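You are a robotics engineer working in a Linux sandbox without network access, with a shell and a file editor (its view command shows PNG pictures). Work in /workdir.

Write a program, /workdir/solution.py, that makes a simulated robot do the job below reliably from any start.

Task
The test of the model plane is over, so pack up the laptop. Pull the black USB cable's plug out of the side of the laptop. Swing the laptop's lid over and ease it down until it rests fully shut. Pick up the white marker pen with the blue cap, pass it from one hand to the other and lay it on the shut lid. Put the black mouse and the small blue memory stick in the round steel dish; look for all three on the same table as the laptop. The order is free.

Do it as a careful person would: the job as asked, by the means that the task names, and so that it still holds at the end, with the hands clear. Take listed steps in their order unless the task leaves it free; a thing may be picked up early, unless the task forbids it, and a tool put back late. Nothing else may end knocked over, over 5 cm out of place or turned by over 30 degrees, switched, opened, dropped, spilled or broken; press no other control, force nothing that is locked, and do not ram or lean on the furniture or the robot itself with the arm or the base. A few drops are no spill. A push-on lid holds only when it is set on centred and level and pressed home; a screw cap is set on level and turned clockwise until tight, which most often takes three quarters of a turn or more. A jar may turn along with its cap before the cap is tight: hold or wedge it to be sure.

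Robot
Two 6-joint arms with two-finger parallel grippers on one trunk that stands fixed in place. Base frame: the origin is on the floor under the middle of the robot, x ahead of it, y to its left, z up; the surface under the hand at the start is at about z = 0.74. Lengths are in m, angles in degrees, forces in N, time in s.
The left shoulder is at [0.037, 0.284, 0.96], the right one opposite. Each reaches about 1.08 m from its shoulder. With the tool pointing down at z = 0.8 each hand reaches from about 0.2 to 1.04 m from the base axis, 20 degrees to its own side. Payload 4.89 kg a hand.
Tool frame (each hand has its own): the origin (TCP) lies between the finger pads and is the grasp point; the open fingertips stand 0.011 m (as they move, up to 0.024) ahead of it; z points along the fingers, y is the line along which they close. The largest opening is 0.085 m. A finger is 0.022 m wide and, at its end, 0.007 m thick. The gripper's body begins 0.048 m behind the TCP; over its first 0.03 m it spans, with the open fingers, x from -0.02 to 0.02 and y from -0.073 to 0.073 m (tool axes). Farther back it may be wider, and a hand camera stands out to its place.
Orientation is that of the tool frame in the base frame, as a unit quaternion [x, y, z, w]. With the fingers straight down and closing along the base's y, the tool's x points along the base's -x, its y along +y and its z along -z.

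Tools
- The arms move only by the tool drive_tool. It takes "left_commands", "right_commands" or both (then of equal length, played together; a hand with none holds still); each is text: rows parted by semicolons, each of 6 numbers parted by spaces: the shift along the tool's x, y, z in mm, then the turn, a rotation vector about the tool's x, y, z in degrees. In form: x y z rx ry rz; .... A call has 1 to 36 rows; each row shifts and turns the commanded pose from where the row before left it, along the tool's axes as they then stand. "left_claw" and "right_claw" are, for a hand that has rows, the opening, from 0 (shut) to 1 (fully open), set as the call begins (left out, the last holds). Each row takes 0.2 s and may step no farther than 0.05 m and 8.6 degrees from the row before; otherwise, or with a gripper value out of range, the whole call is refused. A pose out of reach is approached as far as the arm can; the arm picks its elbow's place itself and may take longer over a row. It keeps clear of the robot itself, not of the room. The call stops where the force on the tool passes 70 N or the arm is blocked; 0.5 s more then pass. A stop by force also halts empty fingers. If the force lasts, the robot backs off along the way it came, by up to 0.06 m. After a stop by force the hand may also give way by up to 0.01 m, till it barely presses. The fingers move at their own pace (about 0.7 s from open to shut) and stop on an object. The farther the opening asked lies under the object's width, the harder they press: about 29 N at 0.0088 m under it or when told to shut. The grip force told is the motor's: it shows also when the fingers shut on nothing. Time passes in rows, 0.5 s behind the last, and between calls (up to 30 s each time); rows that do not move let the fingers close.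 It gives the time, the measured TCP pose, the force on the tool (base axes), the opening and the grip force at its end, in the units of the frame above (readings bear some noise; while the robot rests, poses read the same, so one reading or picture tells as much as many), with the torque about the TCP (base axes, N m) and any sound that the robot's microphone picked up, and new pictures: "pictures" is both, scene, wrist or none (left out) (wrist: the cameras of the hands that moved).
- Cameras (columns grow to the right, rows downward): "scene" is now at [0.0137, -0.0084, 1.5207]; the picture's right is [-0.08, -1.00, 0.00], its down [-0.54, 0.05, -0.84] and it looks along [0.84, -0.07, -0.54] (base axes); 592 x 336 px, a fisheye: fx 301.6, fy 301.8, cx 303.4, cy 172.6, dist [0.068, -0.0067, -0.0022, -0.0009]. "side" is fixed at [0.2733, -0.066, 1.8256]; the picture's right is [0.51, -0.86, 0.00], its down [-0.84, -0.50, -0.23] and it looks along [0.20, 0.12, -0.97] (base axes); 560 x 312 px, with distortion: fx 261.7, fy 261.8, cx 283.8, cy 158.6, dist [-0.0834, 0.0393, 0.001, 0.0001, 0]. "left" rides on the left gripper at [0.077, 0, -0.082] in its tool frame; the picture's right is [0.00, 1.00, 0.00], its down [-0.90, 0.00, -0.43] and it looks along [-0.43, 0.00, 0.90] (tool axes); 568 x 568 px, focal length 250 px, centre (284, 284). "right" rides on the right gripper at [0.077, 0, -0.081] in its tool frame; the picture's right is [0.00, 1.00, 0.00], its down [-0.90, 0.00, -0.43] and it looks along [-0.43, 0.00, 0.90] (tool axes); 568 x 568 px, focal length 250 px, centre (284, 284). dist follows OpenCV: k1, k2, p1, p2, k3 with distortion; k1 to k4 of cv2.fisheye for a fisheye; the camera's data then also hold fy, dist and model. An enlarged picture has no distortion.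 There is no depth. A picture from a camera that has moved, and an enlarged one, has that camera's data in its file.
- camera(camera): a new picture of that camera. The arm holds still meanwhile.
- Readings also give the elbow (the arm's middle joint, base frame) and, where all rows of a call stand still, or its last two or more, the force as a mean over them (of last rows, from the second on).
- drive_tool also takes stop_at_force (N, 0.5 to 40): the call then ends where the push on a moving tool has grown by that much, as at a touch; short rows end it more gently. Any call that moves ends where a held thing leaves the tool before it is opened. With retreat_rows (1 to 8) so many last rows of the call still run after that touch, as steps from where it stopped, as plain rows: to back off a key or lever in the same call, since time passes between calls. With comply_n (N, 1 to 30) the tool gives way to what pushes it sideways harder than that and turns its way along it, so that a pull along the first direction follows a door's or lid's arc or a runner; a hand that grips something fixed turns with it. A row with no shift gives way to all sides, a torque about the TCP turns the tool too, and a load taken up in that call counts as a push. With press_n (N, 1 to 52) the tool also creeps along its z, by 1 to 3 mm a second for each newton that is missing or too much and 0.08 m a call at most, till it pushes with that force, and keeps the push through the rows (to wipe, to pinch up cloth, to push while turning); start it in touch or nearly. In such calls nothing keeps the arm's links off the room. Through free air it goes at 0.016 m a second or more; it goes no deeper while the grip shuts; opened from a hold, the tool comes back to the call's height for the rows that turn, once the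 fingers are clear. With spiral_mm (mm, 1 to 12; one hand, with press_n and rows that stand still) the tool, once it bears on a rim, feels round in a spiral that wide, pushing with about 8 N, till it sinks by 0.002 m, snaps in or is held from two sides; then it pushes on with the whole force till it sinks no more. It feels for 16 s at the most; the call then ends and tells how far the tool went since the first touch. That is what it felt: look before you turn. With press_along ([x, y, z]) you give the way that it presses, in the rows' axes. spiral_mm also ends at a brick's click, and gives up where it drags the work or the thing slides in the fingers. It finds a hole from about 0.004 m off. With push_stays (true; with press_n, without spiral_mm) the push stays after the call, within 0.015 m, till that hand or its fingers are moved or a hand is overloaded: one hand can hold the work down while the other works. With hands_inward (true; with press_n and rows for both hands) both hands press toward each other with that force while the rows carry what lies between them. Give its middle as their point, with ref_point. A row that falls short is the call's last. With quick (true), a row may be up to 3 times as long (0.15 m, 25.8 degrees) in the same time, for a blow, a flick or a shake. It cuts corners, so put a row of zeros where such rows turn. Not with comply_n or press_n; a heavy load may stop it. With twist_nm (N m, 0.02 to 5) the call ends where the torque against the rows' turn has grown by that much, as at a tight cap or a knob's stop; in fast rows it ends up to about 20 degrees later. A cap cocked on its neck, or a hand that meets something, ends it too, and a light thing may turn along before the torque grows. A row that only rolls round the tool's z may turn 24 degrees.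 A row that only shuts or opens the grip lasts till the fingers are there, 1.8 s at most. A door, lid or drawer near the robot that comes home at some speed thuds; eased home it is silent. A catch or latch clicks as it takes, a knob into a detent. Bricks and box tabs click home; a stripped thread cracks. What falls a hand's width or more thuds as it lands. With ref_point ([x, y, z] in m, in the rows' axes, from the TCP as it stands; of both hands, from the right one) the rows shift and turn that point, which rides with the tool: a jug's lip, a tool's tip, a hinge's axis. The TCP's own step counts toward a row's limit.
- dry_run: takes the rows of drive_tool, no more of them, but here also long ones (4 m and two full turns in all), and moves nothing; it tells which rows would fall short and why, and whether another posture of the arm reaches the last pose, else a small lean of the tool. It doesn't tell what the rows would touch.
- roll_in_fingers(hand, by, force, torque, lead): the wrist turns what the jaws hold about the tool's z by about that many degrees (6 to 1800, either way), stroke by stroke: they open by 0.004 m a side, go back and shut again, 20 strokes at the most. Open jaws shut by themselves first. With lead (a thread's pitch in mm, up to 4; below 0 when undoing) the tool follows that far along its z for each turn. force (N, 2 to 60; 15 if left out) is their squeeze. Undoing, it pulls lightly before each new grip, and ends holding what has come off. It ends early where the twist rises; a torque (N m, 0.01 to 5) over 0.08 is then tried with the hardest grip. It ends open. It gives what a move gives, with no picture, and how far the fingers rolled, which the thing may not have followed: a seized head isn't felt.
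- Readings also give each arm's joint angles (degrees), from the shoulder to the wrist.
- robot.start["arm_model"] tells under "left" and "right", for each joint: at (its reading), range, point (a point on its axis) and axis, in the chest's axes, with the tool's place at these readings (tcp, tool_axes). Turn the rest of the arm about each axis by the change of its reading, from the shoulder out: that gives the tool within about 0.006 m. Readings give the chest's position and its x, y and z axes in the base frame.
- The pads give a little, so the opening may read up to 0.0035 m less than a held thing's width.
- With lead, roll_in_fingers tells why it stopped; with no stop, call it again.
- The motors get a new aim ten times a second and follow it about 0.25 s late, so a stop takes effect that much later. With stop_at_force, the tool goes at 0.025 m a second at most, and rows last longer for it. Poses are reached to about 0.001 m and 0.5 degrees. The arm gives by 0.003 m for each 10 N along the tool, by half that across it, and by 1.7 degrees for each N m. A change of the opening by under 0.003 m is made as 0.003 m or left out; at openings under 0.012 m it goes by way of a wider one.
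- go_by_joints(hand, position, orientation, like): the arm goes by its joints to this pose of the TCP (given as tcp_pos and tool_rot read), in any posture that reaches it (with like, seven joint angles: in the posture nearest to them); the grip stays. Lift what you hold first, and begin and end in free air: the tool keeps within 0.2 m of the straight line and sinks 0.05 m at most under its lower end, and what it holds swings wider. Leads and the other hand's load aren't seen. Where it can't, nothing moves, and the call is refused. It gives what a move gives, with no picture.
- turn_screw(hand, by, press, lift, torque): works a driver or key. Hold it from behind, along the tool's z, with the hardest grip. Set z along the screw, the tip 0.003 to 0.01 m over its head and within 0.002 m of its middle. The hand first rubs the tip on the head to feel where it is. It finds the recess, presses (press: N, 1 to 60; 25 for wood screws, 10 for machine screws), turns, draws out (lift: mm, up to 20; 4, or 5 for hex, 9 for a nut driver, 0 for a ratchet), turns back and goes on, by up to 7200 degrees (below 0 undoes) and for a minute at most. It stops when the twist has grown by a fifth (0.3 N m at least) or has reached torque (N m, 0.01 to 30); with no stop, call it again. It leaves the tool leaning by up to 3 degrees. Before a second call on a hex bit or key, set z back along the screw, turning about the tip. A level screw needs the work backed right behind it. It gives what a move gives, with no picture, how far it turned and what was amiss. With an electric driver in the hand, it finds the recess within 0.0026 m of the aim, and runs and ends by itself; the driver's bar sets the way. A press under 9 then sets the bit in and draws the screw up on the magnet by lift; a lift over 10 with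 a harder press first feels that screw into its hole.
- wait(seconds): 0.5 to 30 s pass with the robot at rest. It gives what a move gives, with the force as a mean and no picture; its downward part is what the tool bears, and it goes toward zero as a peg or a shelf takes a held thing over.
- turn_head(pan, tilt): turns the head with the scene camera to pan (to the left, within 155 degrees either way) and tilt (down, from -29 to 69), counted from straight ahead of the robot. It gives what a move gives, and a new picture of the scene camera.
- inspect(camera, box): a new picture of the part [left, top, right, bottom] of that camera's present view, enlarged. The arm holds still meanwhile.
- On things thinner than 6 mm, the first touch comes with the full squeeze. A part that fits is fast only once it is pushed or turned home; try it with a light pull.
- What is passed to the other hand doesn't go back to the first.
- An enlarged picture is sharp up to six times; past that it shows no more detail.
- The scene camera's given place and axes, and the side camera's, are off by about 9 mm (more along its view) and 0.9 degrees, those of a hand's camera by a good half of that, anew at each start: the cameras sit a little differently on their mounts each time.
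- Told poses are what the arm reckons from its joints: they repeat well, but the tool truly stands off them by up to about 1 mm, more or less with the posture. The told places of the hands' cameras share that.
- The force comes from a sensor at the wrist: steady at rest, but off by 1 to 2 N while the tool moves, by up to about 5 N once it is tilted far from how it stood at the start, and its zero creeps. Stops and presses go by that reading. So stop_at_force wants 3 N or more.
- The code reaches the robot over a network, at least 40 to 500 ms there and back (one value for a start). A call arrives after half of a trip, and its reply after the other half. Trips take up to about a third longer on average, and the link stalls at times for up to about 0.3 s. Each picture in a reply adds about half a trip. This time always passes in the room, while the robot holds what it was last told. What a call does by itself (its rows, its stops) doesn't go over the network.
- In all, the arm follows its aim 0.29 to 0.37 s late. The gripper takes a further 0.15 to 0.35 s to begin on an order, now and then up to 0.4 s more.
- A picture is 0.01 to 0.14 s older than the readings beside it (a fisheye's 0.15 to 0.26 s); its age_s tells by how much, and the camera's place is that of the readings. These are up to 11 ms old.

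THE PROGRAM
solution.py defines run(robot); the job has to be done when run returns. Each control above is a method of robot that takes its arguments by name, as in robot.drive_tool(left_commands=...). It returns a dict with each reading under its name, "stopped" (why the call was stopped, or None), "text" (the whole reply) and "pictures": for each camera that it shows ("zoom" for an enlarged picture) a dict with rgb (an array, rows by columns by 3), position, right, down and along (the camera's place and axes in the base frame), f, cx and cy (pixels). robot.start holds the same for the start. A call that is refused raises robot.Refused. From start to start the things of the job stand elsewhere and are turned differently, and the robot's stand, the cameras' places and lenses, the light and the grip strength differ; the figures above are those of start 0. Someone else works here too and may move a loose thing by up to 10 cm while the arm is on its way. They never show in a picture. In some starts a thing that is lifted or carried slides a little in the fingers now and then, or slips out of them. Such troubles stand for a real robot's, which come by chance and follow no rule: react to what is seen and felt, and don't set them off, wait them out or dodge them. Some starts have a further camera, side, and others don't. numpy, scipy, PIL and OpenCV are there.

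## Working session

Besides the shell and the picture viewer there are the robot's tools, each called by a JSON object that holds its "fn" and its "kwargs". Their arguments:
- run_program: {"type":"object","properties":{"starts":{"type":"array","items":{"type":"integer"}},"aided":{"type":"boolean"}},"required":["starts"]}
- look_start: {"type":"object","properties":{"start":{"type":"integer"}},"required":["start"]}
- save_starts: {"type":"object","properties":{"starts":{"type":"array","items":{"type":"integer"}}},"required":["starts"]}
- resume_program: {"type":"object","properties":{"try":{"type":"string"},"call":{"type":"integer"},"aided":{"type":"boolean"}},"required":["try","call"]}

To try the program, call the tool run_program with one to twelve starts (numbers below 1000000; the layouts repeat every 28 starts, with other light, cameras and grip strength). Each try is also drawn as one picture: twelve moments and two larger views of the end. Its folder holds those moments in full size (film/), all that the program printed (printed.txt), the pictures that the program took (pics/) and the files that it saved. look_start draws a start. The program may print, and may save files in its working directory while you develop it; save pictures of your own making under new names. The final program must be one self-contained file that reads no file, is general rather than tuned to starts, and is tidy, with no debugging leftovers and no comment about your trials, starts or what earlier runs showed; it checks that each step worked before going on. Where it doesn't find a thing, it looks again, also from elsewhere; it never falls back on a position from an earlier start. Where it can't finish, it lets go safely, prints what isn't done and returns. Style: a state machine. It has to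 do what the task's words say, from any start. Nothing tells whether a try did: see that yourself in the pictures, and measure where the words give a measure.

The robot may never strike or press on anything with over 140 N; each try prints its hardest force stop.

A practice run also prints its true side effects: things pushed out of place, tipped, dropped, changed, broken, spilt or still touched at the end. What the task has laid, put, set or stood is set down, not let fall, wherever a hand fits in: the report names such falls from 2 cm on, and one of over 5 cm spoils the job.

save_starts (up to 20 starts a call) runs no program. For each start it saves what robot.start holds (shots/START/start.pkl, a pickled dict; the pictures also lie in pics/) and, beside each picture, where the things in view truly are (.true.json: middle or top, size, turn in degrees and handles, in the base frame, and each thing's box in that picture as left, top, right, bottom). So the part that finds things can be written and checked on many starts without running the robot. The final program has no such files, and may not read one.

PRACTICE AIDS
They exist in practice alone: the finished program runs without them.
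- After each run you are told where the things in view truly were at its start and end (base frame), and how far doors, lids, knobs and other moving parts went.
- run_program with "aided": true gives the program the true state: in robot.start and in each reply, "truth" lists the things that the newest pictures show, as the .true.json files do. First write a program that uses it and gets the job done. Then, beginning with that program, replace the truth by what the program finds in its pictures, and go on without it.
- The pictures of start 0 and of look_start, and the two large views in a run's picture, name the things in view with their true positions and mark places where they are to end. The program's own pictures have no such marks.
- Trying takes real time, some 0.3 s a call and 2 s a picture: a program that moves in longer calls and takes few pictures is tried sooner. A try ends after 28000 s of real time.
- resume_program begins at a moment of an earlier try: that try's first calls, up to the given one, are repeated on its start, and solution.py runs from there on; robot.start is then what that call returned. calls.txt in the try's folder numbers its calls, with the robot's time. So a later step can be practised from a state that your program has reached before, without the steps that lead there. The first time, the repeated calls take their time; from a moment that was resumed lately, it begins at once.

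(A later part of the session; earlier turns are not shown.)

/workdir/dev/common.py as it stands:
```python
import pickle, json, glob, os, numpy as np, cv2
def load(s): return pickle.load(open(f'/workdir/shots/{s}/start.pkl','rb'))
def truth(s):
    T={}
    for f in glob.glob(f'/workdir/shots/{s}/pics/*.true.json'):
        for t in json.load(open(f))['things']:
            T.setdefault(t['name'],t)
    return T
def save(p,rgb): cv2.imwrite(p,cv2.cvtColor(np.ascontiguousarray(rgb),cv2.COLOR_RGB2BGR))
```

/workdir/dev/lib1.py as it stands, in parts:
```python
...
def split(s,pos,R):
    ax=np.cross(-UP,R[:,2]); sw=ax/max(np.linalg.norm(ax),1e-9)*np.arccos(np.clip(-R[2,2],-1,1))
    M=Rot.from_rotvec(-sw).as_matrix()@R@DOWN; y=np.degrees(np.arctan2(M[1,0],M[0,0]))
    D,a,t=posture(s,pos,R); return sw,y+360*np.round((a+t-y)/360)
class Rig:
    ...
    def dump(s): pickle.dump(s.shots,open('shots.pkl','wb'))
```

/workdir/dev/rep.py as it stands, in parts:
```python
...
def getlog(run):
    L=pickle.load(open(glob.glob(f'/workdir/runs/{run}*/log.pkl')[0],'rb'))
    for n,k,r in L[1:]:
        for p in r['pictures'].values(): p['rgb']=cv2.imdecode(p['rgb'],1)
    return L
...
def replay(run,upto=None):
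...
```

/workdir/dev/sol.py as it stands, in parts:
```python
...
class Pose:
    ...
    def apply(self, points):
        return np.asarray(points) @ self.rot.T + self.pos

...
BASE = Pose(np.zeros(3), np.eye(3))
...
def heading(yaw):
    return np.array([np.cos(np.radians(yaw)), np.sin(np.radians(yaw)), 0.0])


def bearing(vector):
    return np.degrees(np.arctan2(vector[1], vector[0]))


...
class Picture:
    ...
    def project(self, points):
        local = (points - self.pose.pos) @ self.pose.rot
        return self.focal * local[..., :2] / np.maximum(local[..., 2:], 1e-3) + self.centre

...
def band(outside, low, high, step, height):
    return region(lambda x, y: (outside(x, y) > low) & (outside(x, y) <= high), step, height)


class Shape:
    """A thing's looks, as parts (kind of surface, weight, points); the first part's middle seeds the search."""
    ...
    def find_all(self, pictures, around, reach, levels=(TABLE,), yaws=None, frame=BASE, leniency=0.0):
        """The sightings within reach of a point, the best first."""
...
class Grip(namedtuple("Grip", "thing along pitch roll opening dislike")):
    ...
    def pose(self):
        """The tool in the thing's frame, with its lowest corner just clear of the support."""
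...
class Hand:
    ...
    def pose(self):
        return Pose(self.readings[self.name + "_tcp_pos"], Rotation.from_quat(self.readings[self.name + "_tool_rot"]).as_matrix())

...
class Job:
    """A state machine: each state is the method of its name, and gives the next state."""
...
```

{"fn": "resume_program", "kwargs": {"try": "007_start66", "call": 92}}

```text
start 66: the program ran to its end; ended at 215 s after 31 calls; force stops 0; side effects: none; picture: runs/008_start66/film.png
truly, at the start (base frame, m): large data plug middle [0.546, -0.103, 0.748], turned 7.0 degrees; laptop lid middle [0.597, 0.075, 0.859], turned to 108.1 degrees (shut 0.0, open 130.0); marker pen middle [0.45, 0.434, 0.749], turned -94.0 degrees; laptop middle [0.456, 0.057, 0.747], turned 97.0 degrees; wireless mouse middle [0.436, -0.24, 0.758], turned 69.0 degrees; dish top [0.959, -0.116, 0.754], turned -97.0 degrees; usb stick middle [0.4, -0.34, 0.744], turned 90.0 degrees; steel parts dish middle [0.959, -0.116, 0.761], turned -97.0 degrees; soldering station middle [0.585, 0.35, 0.786], turned 90.0 degrees; soldering station plug middle [0.422, 0.35, 0.818], turned 90.0 degrees; purple nine volt battery middle [0.7, 0.225, 0.764], turned 100.0 degrees; green nine volt battery middle [0.69, 0.185, 0.764], turned 90.0 degrees; esc key middle [0.506, 0.199, 0.756], slid to -0.0 (shut 0.0, open 0.001); soldering iron middle [0.615, 0.47, 0.785], turned -180.0 degrees; one key middle [0.509, 0.18, 0.756], slid to -0.0 (shut 0.0, open 0.001); tab key middle [0.488, 0.191, 0.756], slid to -0.0 (shut 0.0, open 0.001)
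truly, at the end (base frame, m): large data plug middle [0.546, -0.103, 0.748], turned 7.0 degrees; laptop lid middle [0.456, 0.057, 0.76], turned to -0.0 degrees (shut 0.0, open 130.0); marker pen middle [0.45, 0.434, 0.749], turned -94.0 degrees; laptop middle [0.456, 0.057, 0.747], turned 97.0 degrees; wireless mouse middle [0.434, -0.243, 0.758], turned 67.0 degrees; dish top [0.959, -0.116, 0.754], turned -97.0 degrees; usb stick middle [0.977, -0.144, 0.758], turned 35.0 degrees; steel parts dish middle [0.959, -0.116, 0.761], turned -97.0 degrees; mouse wheel middle [0.444, -0.218, 0.761], turned to -0.0 degrees (shut 0.0, open 360.0); right mouse button middle [0.452, -0.225, 0.764], slid to -0.0 (shut 0.0, open 0.001); left mouse button middle [0.433, -0.217, 0.764], slid to -0.0 (shut 0.0, open 0.001); servo power cable middle [0.521, -0.222, 0.746]; white jumper pin middle [0.533, -0.238, 0.741], turned -79.0 degrees; usb data cable middle [0.542, -0.21, 0.746]; white jumper wire middle [0.547, -0.2, 0.741]; blue jumper wire middle [0.547, -0.192, 0.741]
truly, parts that move: laptop lid turns from 0 (shut) to 130 (open) degrees: 108.1 at the start, -0 to 108.1 on the way, -0 at the end; esc key slides from 0 (shut) to 1 (open) mm: -0 at the start, -0 to -0 on the way, -0 at the end; one key slides from 0 (shut) to 1 (open) mm: -0 at the start, -0 to -0 on the way, -0 at the end; tab key slides from 0 (shut) to 1 (open) mm: -0 at the start, -0 to -0 on the way, -0 at the end; left aileron turns from 0 (shut) to 30 (open) degrees: -0 at the start, -0 to -0 on the way, -0 at the end; rudder turns from 0 (shut) to 30 (open) degrees: 0 at the start, 0 to 0 on the way, 0 at the end; multimeter dial turns from -60 (shut) to 60 (open) degrees: -60 at the start, -60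 to -60 on the way, -60 at the end; seven key slides from 0 (shut) to 1 (open) mm: -0 at the start, -0 to -0 on the way, -0 at the end
start [0.4393, -0.2298, 0.764] 0.0753 [-0.1, 0.4, -0.5] 0.0
close -16 [0.434, -0.2444, 0.7643] 0.0573 [-0.1, 0.6, -1.0] 36.5
  lift [0.4334, -0.2445, 0.7719] 0.0573 [-0.7, 0.9, -1.5] 36.7
  down [0.4334, -0.2448, 0.7646] 0.0573 [-0.5, 0.7, -1.3] 36.9
close -12 [0.435, -0.2409, 0.7645] 0.0569 [-0.6, 0.5, -0.7] 36.5
  lift [0.4351, -0.241, 0.7719] 0.0569 [-0.2, 0.3, -1.6] 36.5
  down [0.4348, -0.2412, 0.7646] 0.0569 [-0.8, 0.9, -1.6] 36.6
close -8 [0.4363, -0.2371, 0.7646] 0.0569 [-0.4, 0.4, -0.5] 36.7
  lift [0.4363, -0.2373, 0.7721] 0.0569 [-0.4, 0.7, -2.1] 36.7
  down [0.4364, -0.2372, 0.7646] 0.0569 [-0.9, 0.6, 0.3] 36.8
close -4 [0.4382, -0.2332, 0.7639] 0.0558 [-0.4, 0.1, -0.3] 36.8
  lift [0.438, -0.2333, 0.7719] 0.0558 [-0.7, 0.0, -1.9] 36.9
  down [0.438, -0.2334, 0.7646] 0.0558 [-0.7, 0.3, -1.1] 36.8
close 0 [0.4397, -0.2295, 0.7645] 0.0538 [-0.8, 0.5, -0.9] 35.9
  lift [0.4396, -0.2298, 0.7716] 0.053 [-0.6, 0.6, -2.4] 33.7
  down [0.4398, -0.2294, 0.7663] 0.053 [-1.2, 0.0, 5.2] 32.7
close 4 [0.4407, -0.2263, 0.7649] 0.0526 [-0.3, 0.9, -0.2] 36.5
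  lift [0.4406, -0.2264, 0.7717] 0.0519 [-0.1, 0.0, -1.9] 33.9
  down [0.4408, -0.2261, 0.7663] 0.0519 [-1.7, -0.1, 5.3] 34.6
```

```bash
cd /workdir/dev; cat > t10.py <<'E'
from rep import *
seen,P=pickle.load(open('/tmp/m66.pkl','rb'))
P=[p for k,p in P.items() if k<91]
y,x=np.mgrid[-45:45:0.25,-70:70:0.25]*1e-3
for z in(0.002,0.006,0.010,0.015,0.02,0.025,0.03):
    w=seen.apply(np.dstack([x,-y,np.full(x.shape,z)]))
    M=np.array([cv2.remap(1-p.colours['wood'][...,0],np.float32(p.project(w)),None,cv2.INTER_LINEAR) for p in P])
    m=M.min(0)>0.5
    lab,n=ndimage.label(m); m=lab==lab[180,280]
    xs=x[0][m.any(0)]
    print(z,'%.4f %.4f'%(xs.min(),xs.max()),[round(m[:,280+4*k].sum()/4,1) for k in range(-44,45,8)])
E
python3 t10.py
```

```text
0.002 -0.0460 0.0475 [np.float64(22.2), np.float64(42.8), np.float64(50.2), np.float64(53.8), np.float64(56.0), np.float64(56.2), np.float64(55.8), np.float64(54.0), np.float64(51.8), np.float64(47.5), np.float64(40.2), np.float64(24.8)]
0.006 -0.0465 0.0483 [np.float64(25.5), np.float64(44.2), np.float64(52.0), np.float64(55.2), np.float64(57.0), np.float64(57.8), np.float64(57.0), np.float64(55.5), np.float64(53.5), np.float64(49.0), np.float64(42.5), np.float64(27.8)]
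0.01 -0.0460 0.0475 [np.float64(25.5), np.float64(44.2), np.float64(52.0), np.float64(56.0), np.float64(57.2), np.float64(58.0), np.float64(57.5), np.float64(55.5), np.float64(53.0), np.float64(49.8), np.float64(42.8), np.float64(26.5)]
0.015 -0.0445 0.0452 [np.float64(16.2), np.float64(42.0), np.float64(50.8), np.float64(54.8), np.float64(56.0), np.float64(56.5), np.float64(56.0), np.float64(54.2), np.float64(52.0), np.float64(47.5), np.float64(39.2), np.float64(18.0)]
0.02 -0.0423 0.0430 [np.float64(0.0), np.float64(35.2), np.float64(46.5), np.float64(50.8), np.float64(52.8), np.float64(53.0), np.float64(52.5), np.float64(50.8), np.float64(48.0), np.float64(42.8), np.float64(32.5), np.float64(0.0)]
0.025 -0.0398 0.0408 [np.float64(0.0), np.float64(29.0), np.float64(40.8), np.float64(46.0), np.float64(49.0), np.float64(49.0), np.float64(48.2), np.float64(46.5), np.float64(43.8), np.float64(38.2), np.float64(26.2), np.float64(0.0)]
0.03 -0.0372 0.0382 [np.float64(0.0), np.float64(18.5), np.float64(35.8), np.float64(41.5), np.float64(44.8), np.float64(44.2), np.float64(43.8), np.float64(42.5), np.float64(39.5), np.float64(33.5), np.float64(18.8), np.float64(0.0)]
```

```bash
cd /workdir/dev; cat > t9.py <<'E'
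from rep import *
out={}
for r in ('007_start66','007_start59','007_start64'):
    orig=Hand.survey; rings=[]
    def sv(h,t):
        p=orig(h,t); rings.append((t,p)); return p
    Hand.survey=sv
    job,P=replay(r,126 if '66' in r else 93)
    Hand.survey=orig
    out[r]=[(t,p) for t,p in rings[2:]]
    print(r,[np.round(t,3) for t,p in out[r]])
pickle.dump(out,open('/tmp/mice.pkl','wb'))
E
python3 t9.py; cat > t11.py <<'E'
from rep import *
D=pickle.load(open('/tmp/mice.pkl','rb'))
def shape(k):
    def outline(x, y):
        return (np.abs(x / 0.047) ** 2.5 + np.abs(y / (0.0285-k*x)) ** 2.5) ** 0.4
    return Shape([("dark", 1, band(outline, 0, 1, 0.003, 0.009)),
                  ("dark", 1, band(outline, 0.75, 1, 0.002, 0.009)),
                  ("ground", 2, band(outline, 1, 1.25, 0.002, 0.009))], 0.008, range(0, 360, 15), 0.8)
for k in (0.03,0.06,0.1):
    S=shape(k)
    for r,v in D.items():
        for t,P in v:
            print(k,r,[(np.round(s.pos,4).tolist(),round(s.yaw),round(s.score,4)) for s in S.find_all(P,t,0.1)])
E
python3 t11.py
```

```text
LIFT: the mouse slipped out of the right hand
007_start66 [array([ 0.436, -0.237,  0.74 ]), array([ 0.422, -0.196,  0.74 ])]
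007_start59 [array([ 0.487, -0.191,  0.74 ])]
007_start64 [array([ 0.486, -0.189,  0.762])]
0.03 007_start66 [([0.4364, -0.2375, 0.7434], 68, np.float64(0.9344)), ([0.4359, -0.2386, 0.743], 248, np.float64(0.9219))]
0.03 007_start66 [([0.423, -0.1945, 0.7432], 51, np.float64(0.9327)), ([0.4232, -0.1944, 0.7432], 51, np.float64(0.9327)), ([0.4224, -0.1953, 0.7434], 230, np.float64(0.9225)), ([0.4224, -0.1954, 0.7434], 231, np.float64(0.9225))]
0.03 007_start59 [([0.487, -0.1907, 0.7402], 68, np.float64(0.9411)), ([0.4866, -0.1915, 0.74], 249, np.float64(0.9262))]
0.03 007_start64 [([0.4863, -0.1891, 0.7411], 69, np.float64(0.9381)), ([0.4859, -0.1902, 0.7415], 249, np.float64(0.9253))]
0.06 007_start66 [([0.4365, -0.237, 0.7434], 69, np.float64(0.9326)), ([0.4359, -0.2388, 0.7434], 249, np.float64(0.9104))]
0.06 007_start66 [([0.4235, -0.1943, 0.7441], 51, np.float64(0.9316)), ([0.4222, -0.1956, 0.7434], 231, np.float64(0.9126)), ([0.4223, -0.1957, 0.7438], 230, np.float64(0.9126))]
0.06 007_start59 [([0.4871, -0.1905, 0.7404], 68, np.float64(0.9416)), ([0.4864, -0.1917, 0.7402], 249, np.float64(0.9147))]
0.06 007_start64 [([0.4864, -0.1889, 0.7411], 69, np.float64(0.9381)), ([0.4856, -0.1904, 0.7417], 249, np.float64(0.9149))]
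0.1 007_start66 [([0.4371, -0.236, 0.7441], 69, np.float64(0.923)), ([0.4371, -0.2363, 0.7445], 69, np.float64(0.9224)), ([0.4354, -0.2395, 0.7432], 250, np.float64(0.8844)), ([0.4352, -0.2396, 0.7432], 250, np.float64(0.8843))]
0.1 007_start66 [([0.4245, -0.1933, 0.7441], 51, np.float64(0.9213)), ([0.422, -0.1964, 0.7443], 230, np.float64(0.8883))]
0.1 007_start59 [([0.4873, -0.1897, 0.7404], 67, np.float64(0.9255)), ([0.4872, -0.1896, 0.7404], 67, np.float64(0.9254)), ([0.4858, -0.1927, 0.74], 250, np.float64(0.8865)), ([0.4857, -0.1927, 0.7398], 250, np.float64(0.8864))]
0.1 007_start64 [([0.4867, -0.1879, 0.7417], 68, np.float64(0.9223)), ([0.4866, -0.1879, 0.7417], 68, np.float64(0.9223)), ([0.4852, -0.1914, 0.7417], 249, np.float64(0.8861)), ([0.4854, -0.1911, 0.7417], 249, np.float64(0.8861))]
```

```bash
cd /workdir/dev; cat common.py | head -40; cat > t12.py <<'E'
from rep import *
orig=Shape.refine
keep=[]
for r in sys.argv[1:]:
    st=int(r.split('start')[1])%28
    T={}
    for f in glob.glob(f'/workdir/shots/{st}/pics/*.true.json'):
        d=json.load(open(f))
        for t in (d if isinstance(d,list) else d['things']): T[t.get('name') or t.get('what')]=t
    og=Job.grasp
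    def grasp(s):
        def ref(sh,P,place,frame=BASE):
            n=orig(sh,P,place,frame); keep.append((r,s.chore.name,s.seen,P[0],s.hand.mount))
            d=n.pos-s.seen.pos; h=heading(bearing(-s.hand.pose.rot[:,0]))
            print(r,s.chore.name,np.round(s.seen.pos,4),'now-seen along tool heading %.1f across %.1f yaw %.1f'%(1000*d@h,1000*np.cross(h,d)[2],n.yaw-s.seen.yaw),'mount',np.round(s.hand.mount[:3]*1000,1),np.round(np.degrees(s.hand.mount[3:]),2), 'age',s.hand.robot.L[s.hand.robot.i][2]['pictures'][s.hand.name].get('age_s'))
            return n
        Shape.refine=ref
        try: return og(s)
        finally: Shape.refine=orig
    Job.grasp=grasp
    replay(r); Job.grasp=og
pickle.dump(keep,open('/tmp/close_%s.pkl'%sys.argv[1],'wb'))
E
(python3 t12.py 007_start66 > /tmp/a.txt 2>&1 & python3 t12.py 007_start59 007_start64; wait; cat /tmp/a.txt)
```

```text
import pickle, json, glob, os, numpy as np, cv2
def load(s): return pickle.load(open(f'/workdir/shots/{s}/start.pkl','rb'))
def truth(s):
    T={}
    for f in glob.glob(f'/workdir/shots/{s}/pics/*.true.json'):
        for t in json.load(open(f))['things']:
            T.setdefault(t['name'],t)
    return T
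def save(p,rgb): cv2.imwrite(p,cv2.cvtColor(np.ascontiguousarray(rgb),cv2.COLOR_RGB2BGR))
007_start59 memory stick [ 0.4505 -0.2913  0.74  ] now-seen along tool heading 0.3 across -0.0 yaw -0.5 mount [-5.4  7.1 13. ] [ 0.32  0.22 -0.1 ] age 0.119
007_start59 mouse [ 0.4867 -0.1911  0.74  ] now-seen along tool heading 0.3 across -0.1 yaw 0.2 mount [-5.4  7.1 13. ] [ 0.32  0.22 -0.1 ] age 0.104
007_start59 plug [ 0.5473 -0.0638  0.74  ] now-seen along tool heading -1.2 across 0.2 yaw 1.0 mount [-5.4  7.1 13. ] [ 0.32  0.22 -0.1 ] age 0.131
007_start59 marker [0.4605 0.3232 0.74  ] now-seen along tool heading 0.3 across 0.3 yaw 0.0 mount [-4.8  2.4 -1.9] [ 0.12 -0.11  0.23] age 0.133
The laptop is packed up.
007_start64 memory stick [ 0.45   -0.2902  0.74  ] now-seen along tool heading 2.5 across 0.0 yaw 0.5 mount [ 1.1 -0.2 -9.7] [ 0.21 -0.08  0.02] age 0.121
007_start64 mouse [ 0.486  -0.1898  0.74  ] now-seen along tool heading 2.4 across 0.7 yaw -0.2 mount [ 1.1 -0.2 -9.7] [ 0.21 -0.08  0.02] age 0.123
007_start64 plug [ 0.6134 -0.0664  0.74  ] now-seen along tool heading 0.7 across 0.4 yaw 0.0 mount [ 1.1 -0.2 -9.7] [ 0.21 -0.08  0.02] age 0.118
007_start64 marker [0.6101 0.3086 0.74  ] now-seen along tool heading 0.7 across -0.5 yaw 0.0 mount [-0.7 -2.7 -5.6] [-0.22  0.48 -0.3 ] age 0.098
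The laptop is packed up.
007_start66 memory stick [ 0.3999 -0.3382  0.74  ] now-seen along tool heading 4.4 across 0.0 yaw 0.0 mount [2.7 0.7 9.3] [ 0.25 -0.13 -0.02] age 0.032
007_start66 mouse [ 0.4361 -0.2379  0.74  ] now-seen along tool heading 4.1 across 0.6 yaw 0.0 mount [2.7 0.7 9.3] [ 0.25 -0.13 -0.02] age 0.021
LIFT: the mouse slipped out of the right hand
007_start66 mouse [ 0.4226 -0.195   0.74  ] now-seen along tool heading 2.7 across 0.2 yaw 2.5 mount [2.7 0.7 9.3] [ 0.25 -0.13 -0.02] age 0.018
007_start66 plug [ 0.5453 -0.1014  0.74  ] now-seen along tool heading 0.4 across -0.0 yaw 0.0 mount [2.7 0.7 9.3] [ 0.25 -0.13 -0.02] age 0.041
007_start66 marker [0.4525 0.4359 0.74  ] now-seen along tool heading -0.3 across -0.6 yaw -0.2 mount [ 4.   3.6 -5.3] [-0.28 -0.36 -0.07] age 0.04
LIFT: the marker slipped out of the left hand
007_start66 marker [0.4777 0.442  0.74  ] now-seen along tool heading 1.2 across -0.4 yaw -0.7 mount [ 4.   3.6 -5.3] [-0.28 -0.36 -0.07] age 0.025
The laptop is packed up.
```

```bash
cd /workdir; cat > solution.py <<'E'
import numpy as np
from scipy.spatial.transform import Rotation
def run(robot):
    r=robot.start; R=Rotation.from_quat(r['left_tool_rot']).as_matrix()
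    def go(d,claw,n=1,**k):
        v=R.T@np.array(d)*1000
        return robot.drive_tool(left_commands=';'.join(['%.2f %.2f %.2f 0 0 0'%tuple(v)]*n),left_claw=claw,**k)
    def show(tag,r): print(tag,r['left_tcp_pos'],r['left_gripper_width'],r['left_ft_force'],r['left_grip_force'],r['stopped'])
    show('start',r)
    r=robot.inspect(camera='left',box=[184,284,384,484])
    show('feel',go(R[:,2]*0.002,0.327,3,stop_at_force=4))
    r=robot.inspect(camera='left',box=[184,284,384,484])
    show('close',go([0,0,0],0))
    r=robot.inspect(camera='left',box=[184,284,384,484])
    show('lift',go([0.005,0,0.006],0,2))
    show('up',go([0,0,0.023],0,4))
    show('over',go([0,-0.025,0],0,12))
    r=robot.inspect(camera='left',box=[184,284,384,484])
E
```

```text
(no output)
```

{"fn": "resume_program", "kwargs": {"try": "007_start66", "call": 205}}

```text
start 66: the program ran to its end; ended at 413 s after 9 calls; force stops 0; side effects: mouse tipped; marker is still touched; mouse was dropped, not set down; wireless mouse was let fall 17 cm into its place; picture: runs/009_start66/film.png
truly, at the start (base frame, m): large data plug middle [0.546, -0.103, 0.748], turned 7.0 degrees; laptop lid middle [0.597, 0.075, 0.859], turned to 108.1 degrees (shut 0.0, open 130.0); marker pen middle [0.45, 0.434, 0.749], turned -94.0 degrees; laptop middle [0.456, 0.057, 0.747], turned 97.0 degrees; wireless mouse middle [0.436, -0.24, 0.758], turned 69.0 degrees; dish top [0.959, -0.116, 0.754], turned -97.0 degrees; usb stick middle [0.4, -0.34, 0.744], turned 90.0 degrees; steel parts dish middle [0.959, -0.116, 0.761], turned -97.0 degrees; soldering station middle [0.585, 0.35, 0.786], turned 90.0 degrees; soldering station plug middle [0.422, 0.35, 0.818],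 turned 90.0 degrees; purple nine volt battery middle [0.7, 0.225, 0.764], turned 100.0 degrees; green nine volt battery middle [0.69, 0.185, 0.764], turned 90.0 degrees; esc key middle [0.506, 0.199, 0.756], slid to -0.0 (shut 0.0, open 0.001); soldering iron middle [0.615, 0.47, 0.785], turned -180.0 degrees; one key middle [0.509, 0.18, 0.756], slid to -0.0 (shut 0.0, open 0.001); tab key middle [0.488, 0.191, 0.756], slid to -0.0 (shut 0.0, open 0.001)
truly, at the end (base frame, m): large data plug middle [0.546, -0.103, 0.748], turned 7.0 degrees; laptop lid middle [0.456, 0.057, 0.76], turned to -0.0 degrees (shut 0.0, open 130.0); marker pen middle [0.457, 0.134, 0.854], turned -95.0 degrees; laptop middle [0.456, 0.057, 0.747], turned 97.0 degrees; wireless mouse middle [0.465, -0.015, 0.779], turned 174.0 degrees; dish top [0.959, -0.116, 0.754], turned -97.0 degrees; usb stick middle [0.977, -0.144, 0.758], turned 35.0 degrees; steel parts dish middle [0.959, -0.116, 0.761], turned -97.0 degrees; soldering station plug middle [0.422, 0.35, 0.818], turned 90.0 degrees; soldering station cord middle [0.469, 0.345, 0.752]; soldering station middle [0.585, 0.35, 0.786], turned 90.0 degrees; green nine volt battery middle [0.69, 0.185, 0.764], turned 90.0 degrees; purple nine volt battery middle [0.7, 0.225, 0.764], turned 100.0 degrees; black test probe middle [0.759, 0.13, 0.744], turned -180.0 degrees; red test probe middle [0.759, 0.095, 0.744], turned -180.0 degrees; multimeter middle [0.75, 0.01, 0.758], turned 90.0 degrees
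truly, parts that move: laptop lid turns from 0 (shut) to 130 (open) degrees: 108.1 at the start, -0 to 108.1 on the way, -0 at the end; esc key slides from 0 (shut) to 1 (open) mm: -0 at the start, -0 to -0 on the way, -0 at the end; one key slides from 0 (shut) to 1 (open) mm: -0 at the start, -0 to -0 on the way, -0 at the end; tab key slides from 0 (shut) to 1 (open) mm: -0 at the start, -0 to -0 on the way, -0 at the end; left mouse button slides from 0 (shut) to 1 (open) mm: -0 at the start, -0 to 0.2 on the way, 0.2 at the end; mouse wheel turns from 0 (shut) to 360 (open) degrees: -0 at the start, -26.9 to -0 on the way, -26.9 at the end; right mouse button slides from 0 (shut) to 1 (open) mm: -0 at the start, -0 to 0.2 on the way, -0 at the end; multimeter dial turns from -60 (shut) to 60 (open) degrees: -60 at the start, -60 to -60 on the way, -60 at the end
start [0.4606, 0.4467, 0.7736] 0.0277 [0.7, -1.2, -0.4] 0.0 None
feel [0.4594, 0.4468, 0.769] 0.0277 [0.3, -0.9, 1.3] 0.0 stopped in row 3 (left hand): the force on the tool changed by as much as was asked; the commanded pose now lies on the row's line, as far along as the tool got
close [0.4594, 0.4468, 0.7691] 0.0168 [0.1, -0.7, 0.9] 36.7 None
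lift [0.4683, 0.4462, 0.781] 0.0168 [-0.1, -1.2, -0.6] 36.4 None
up [0.4691, 0.447, 0.8729] 0.0168 [0.1, -0.4, -0.5] 36.7 None
over [0.4681, 0.1468, 0.8738] 0.0168 [0.4, -0.7, -0.4] 36.3 None
```

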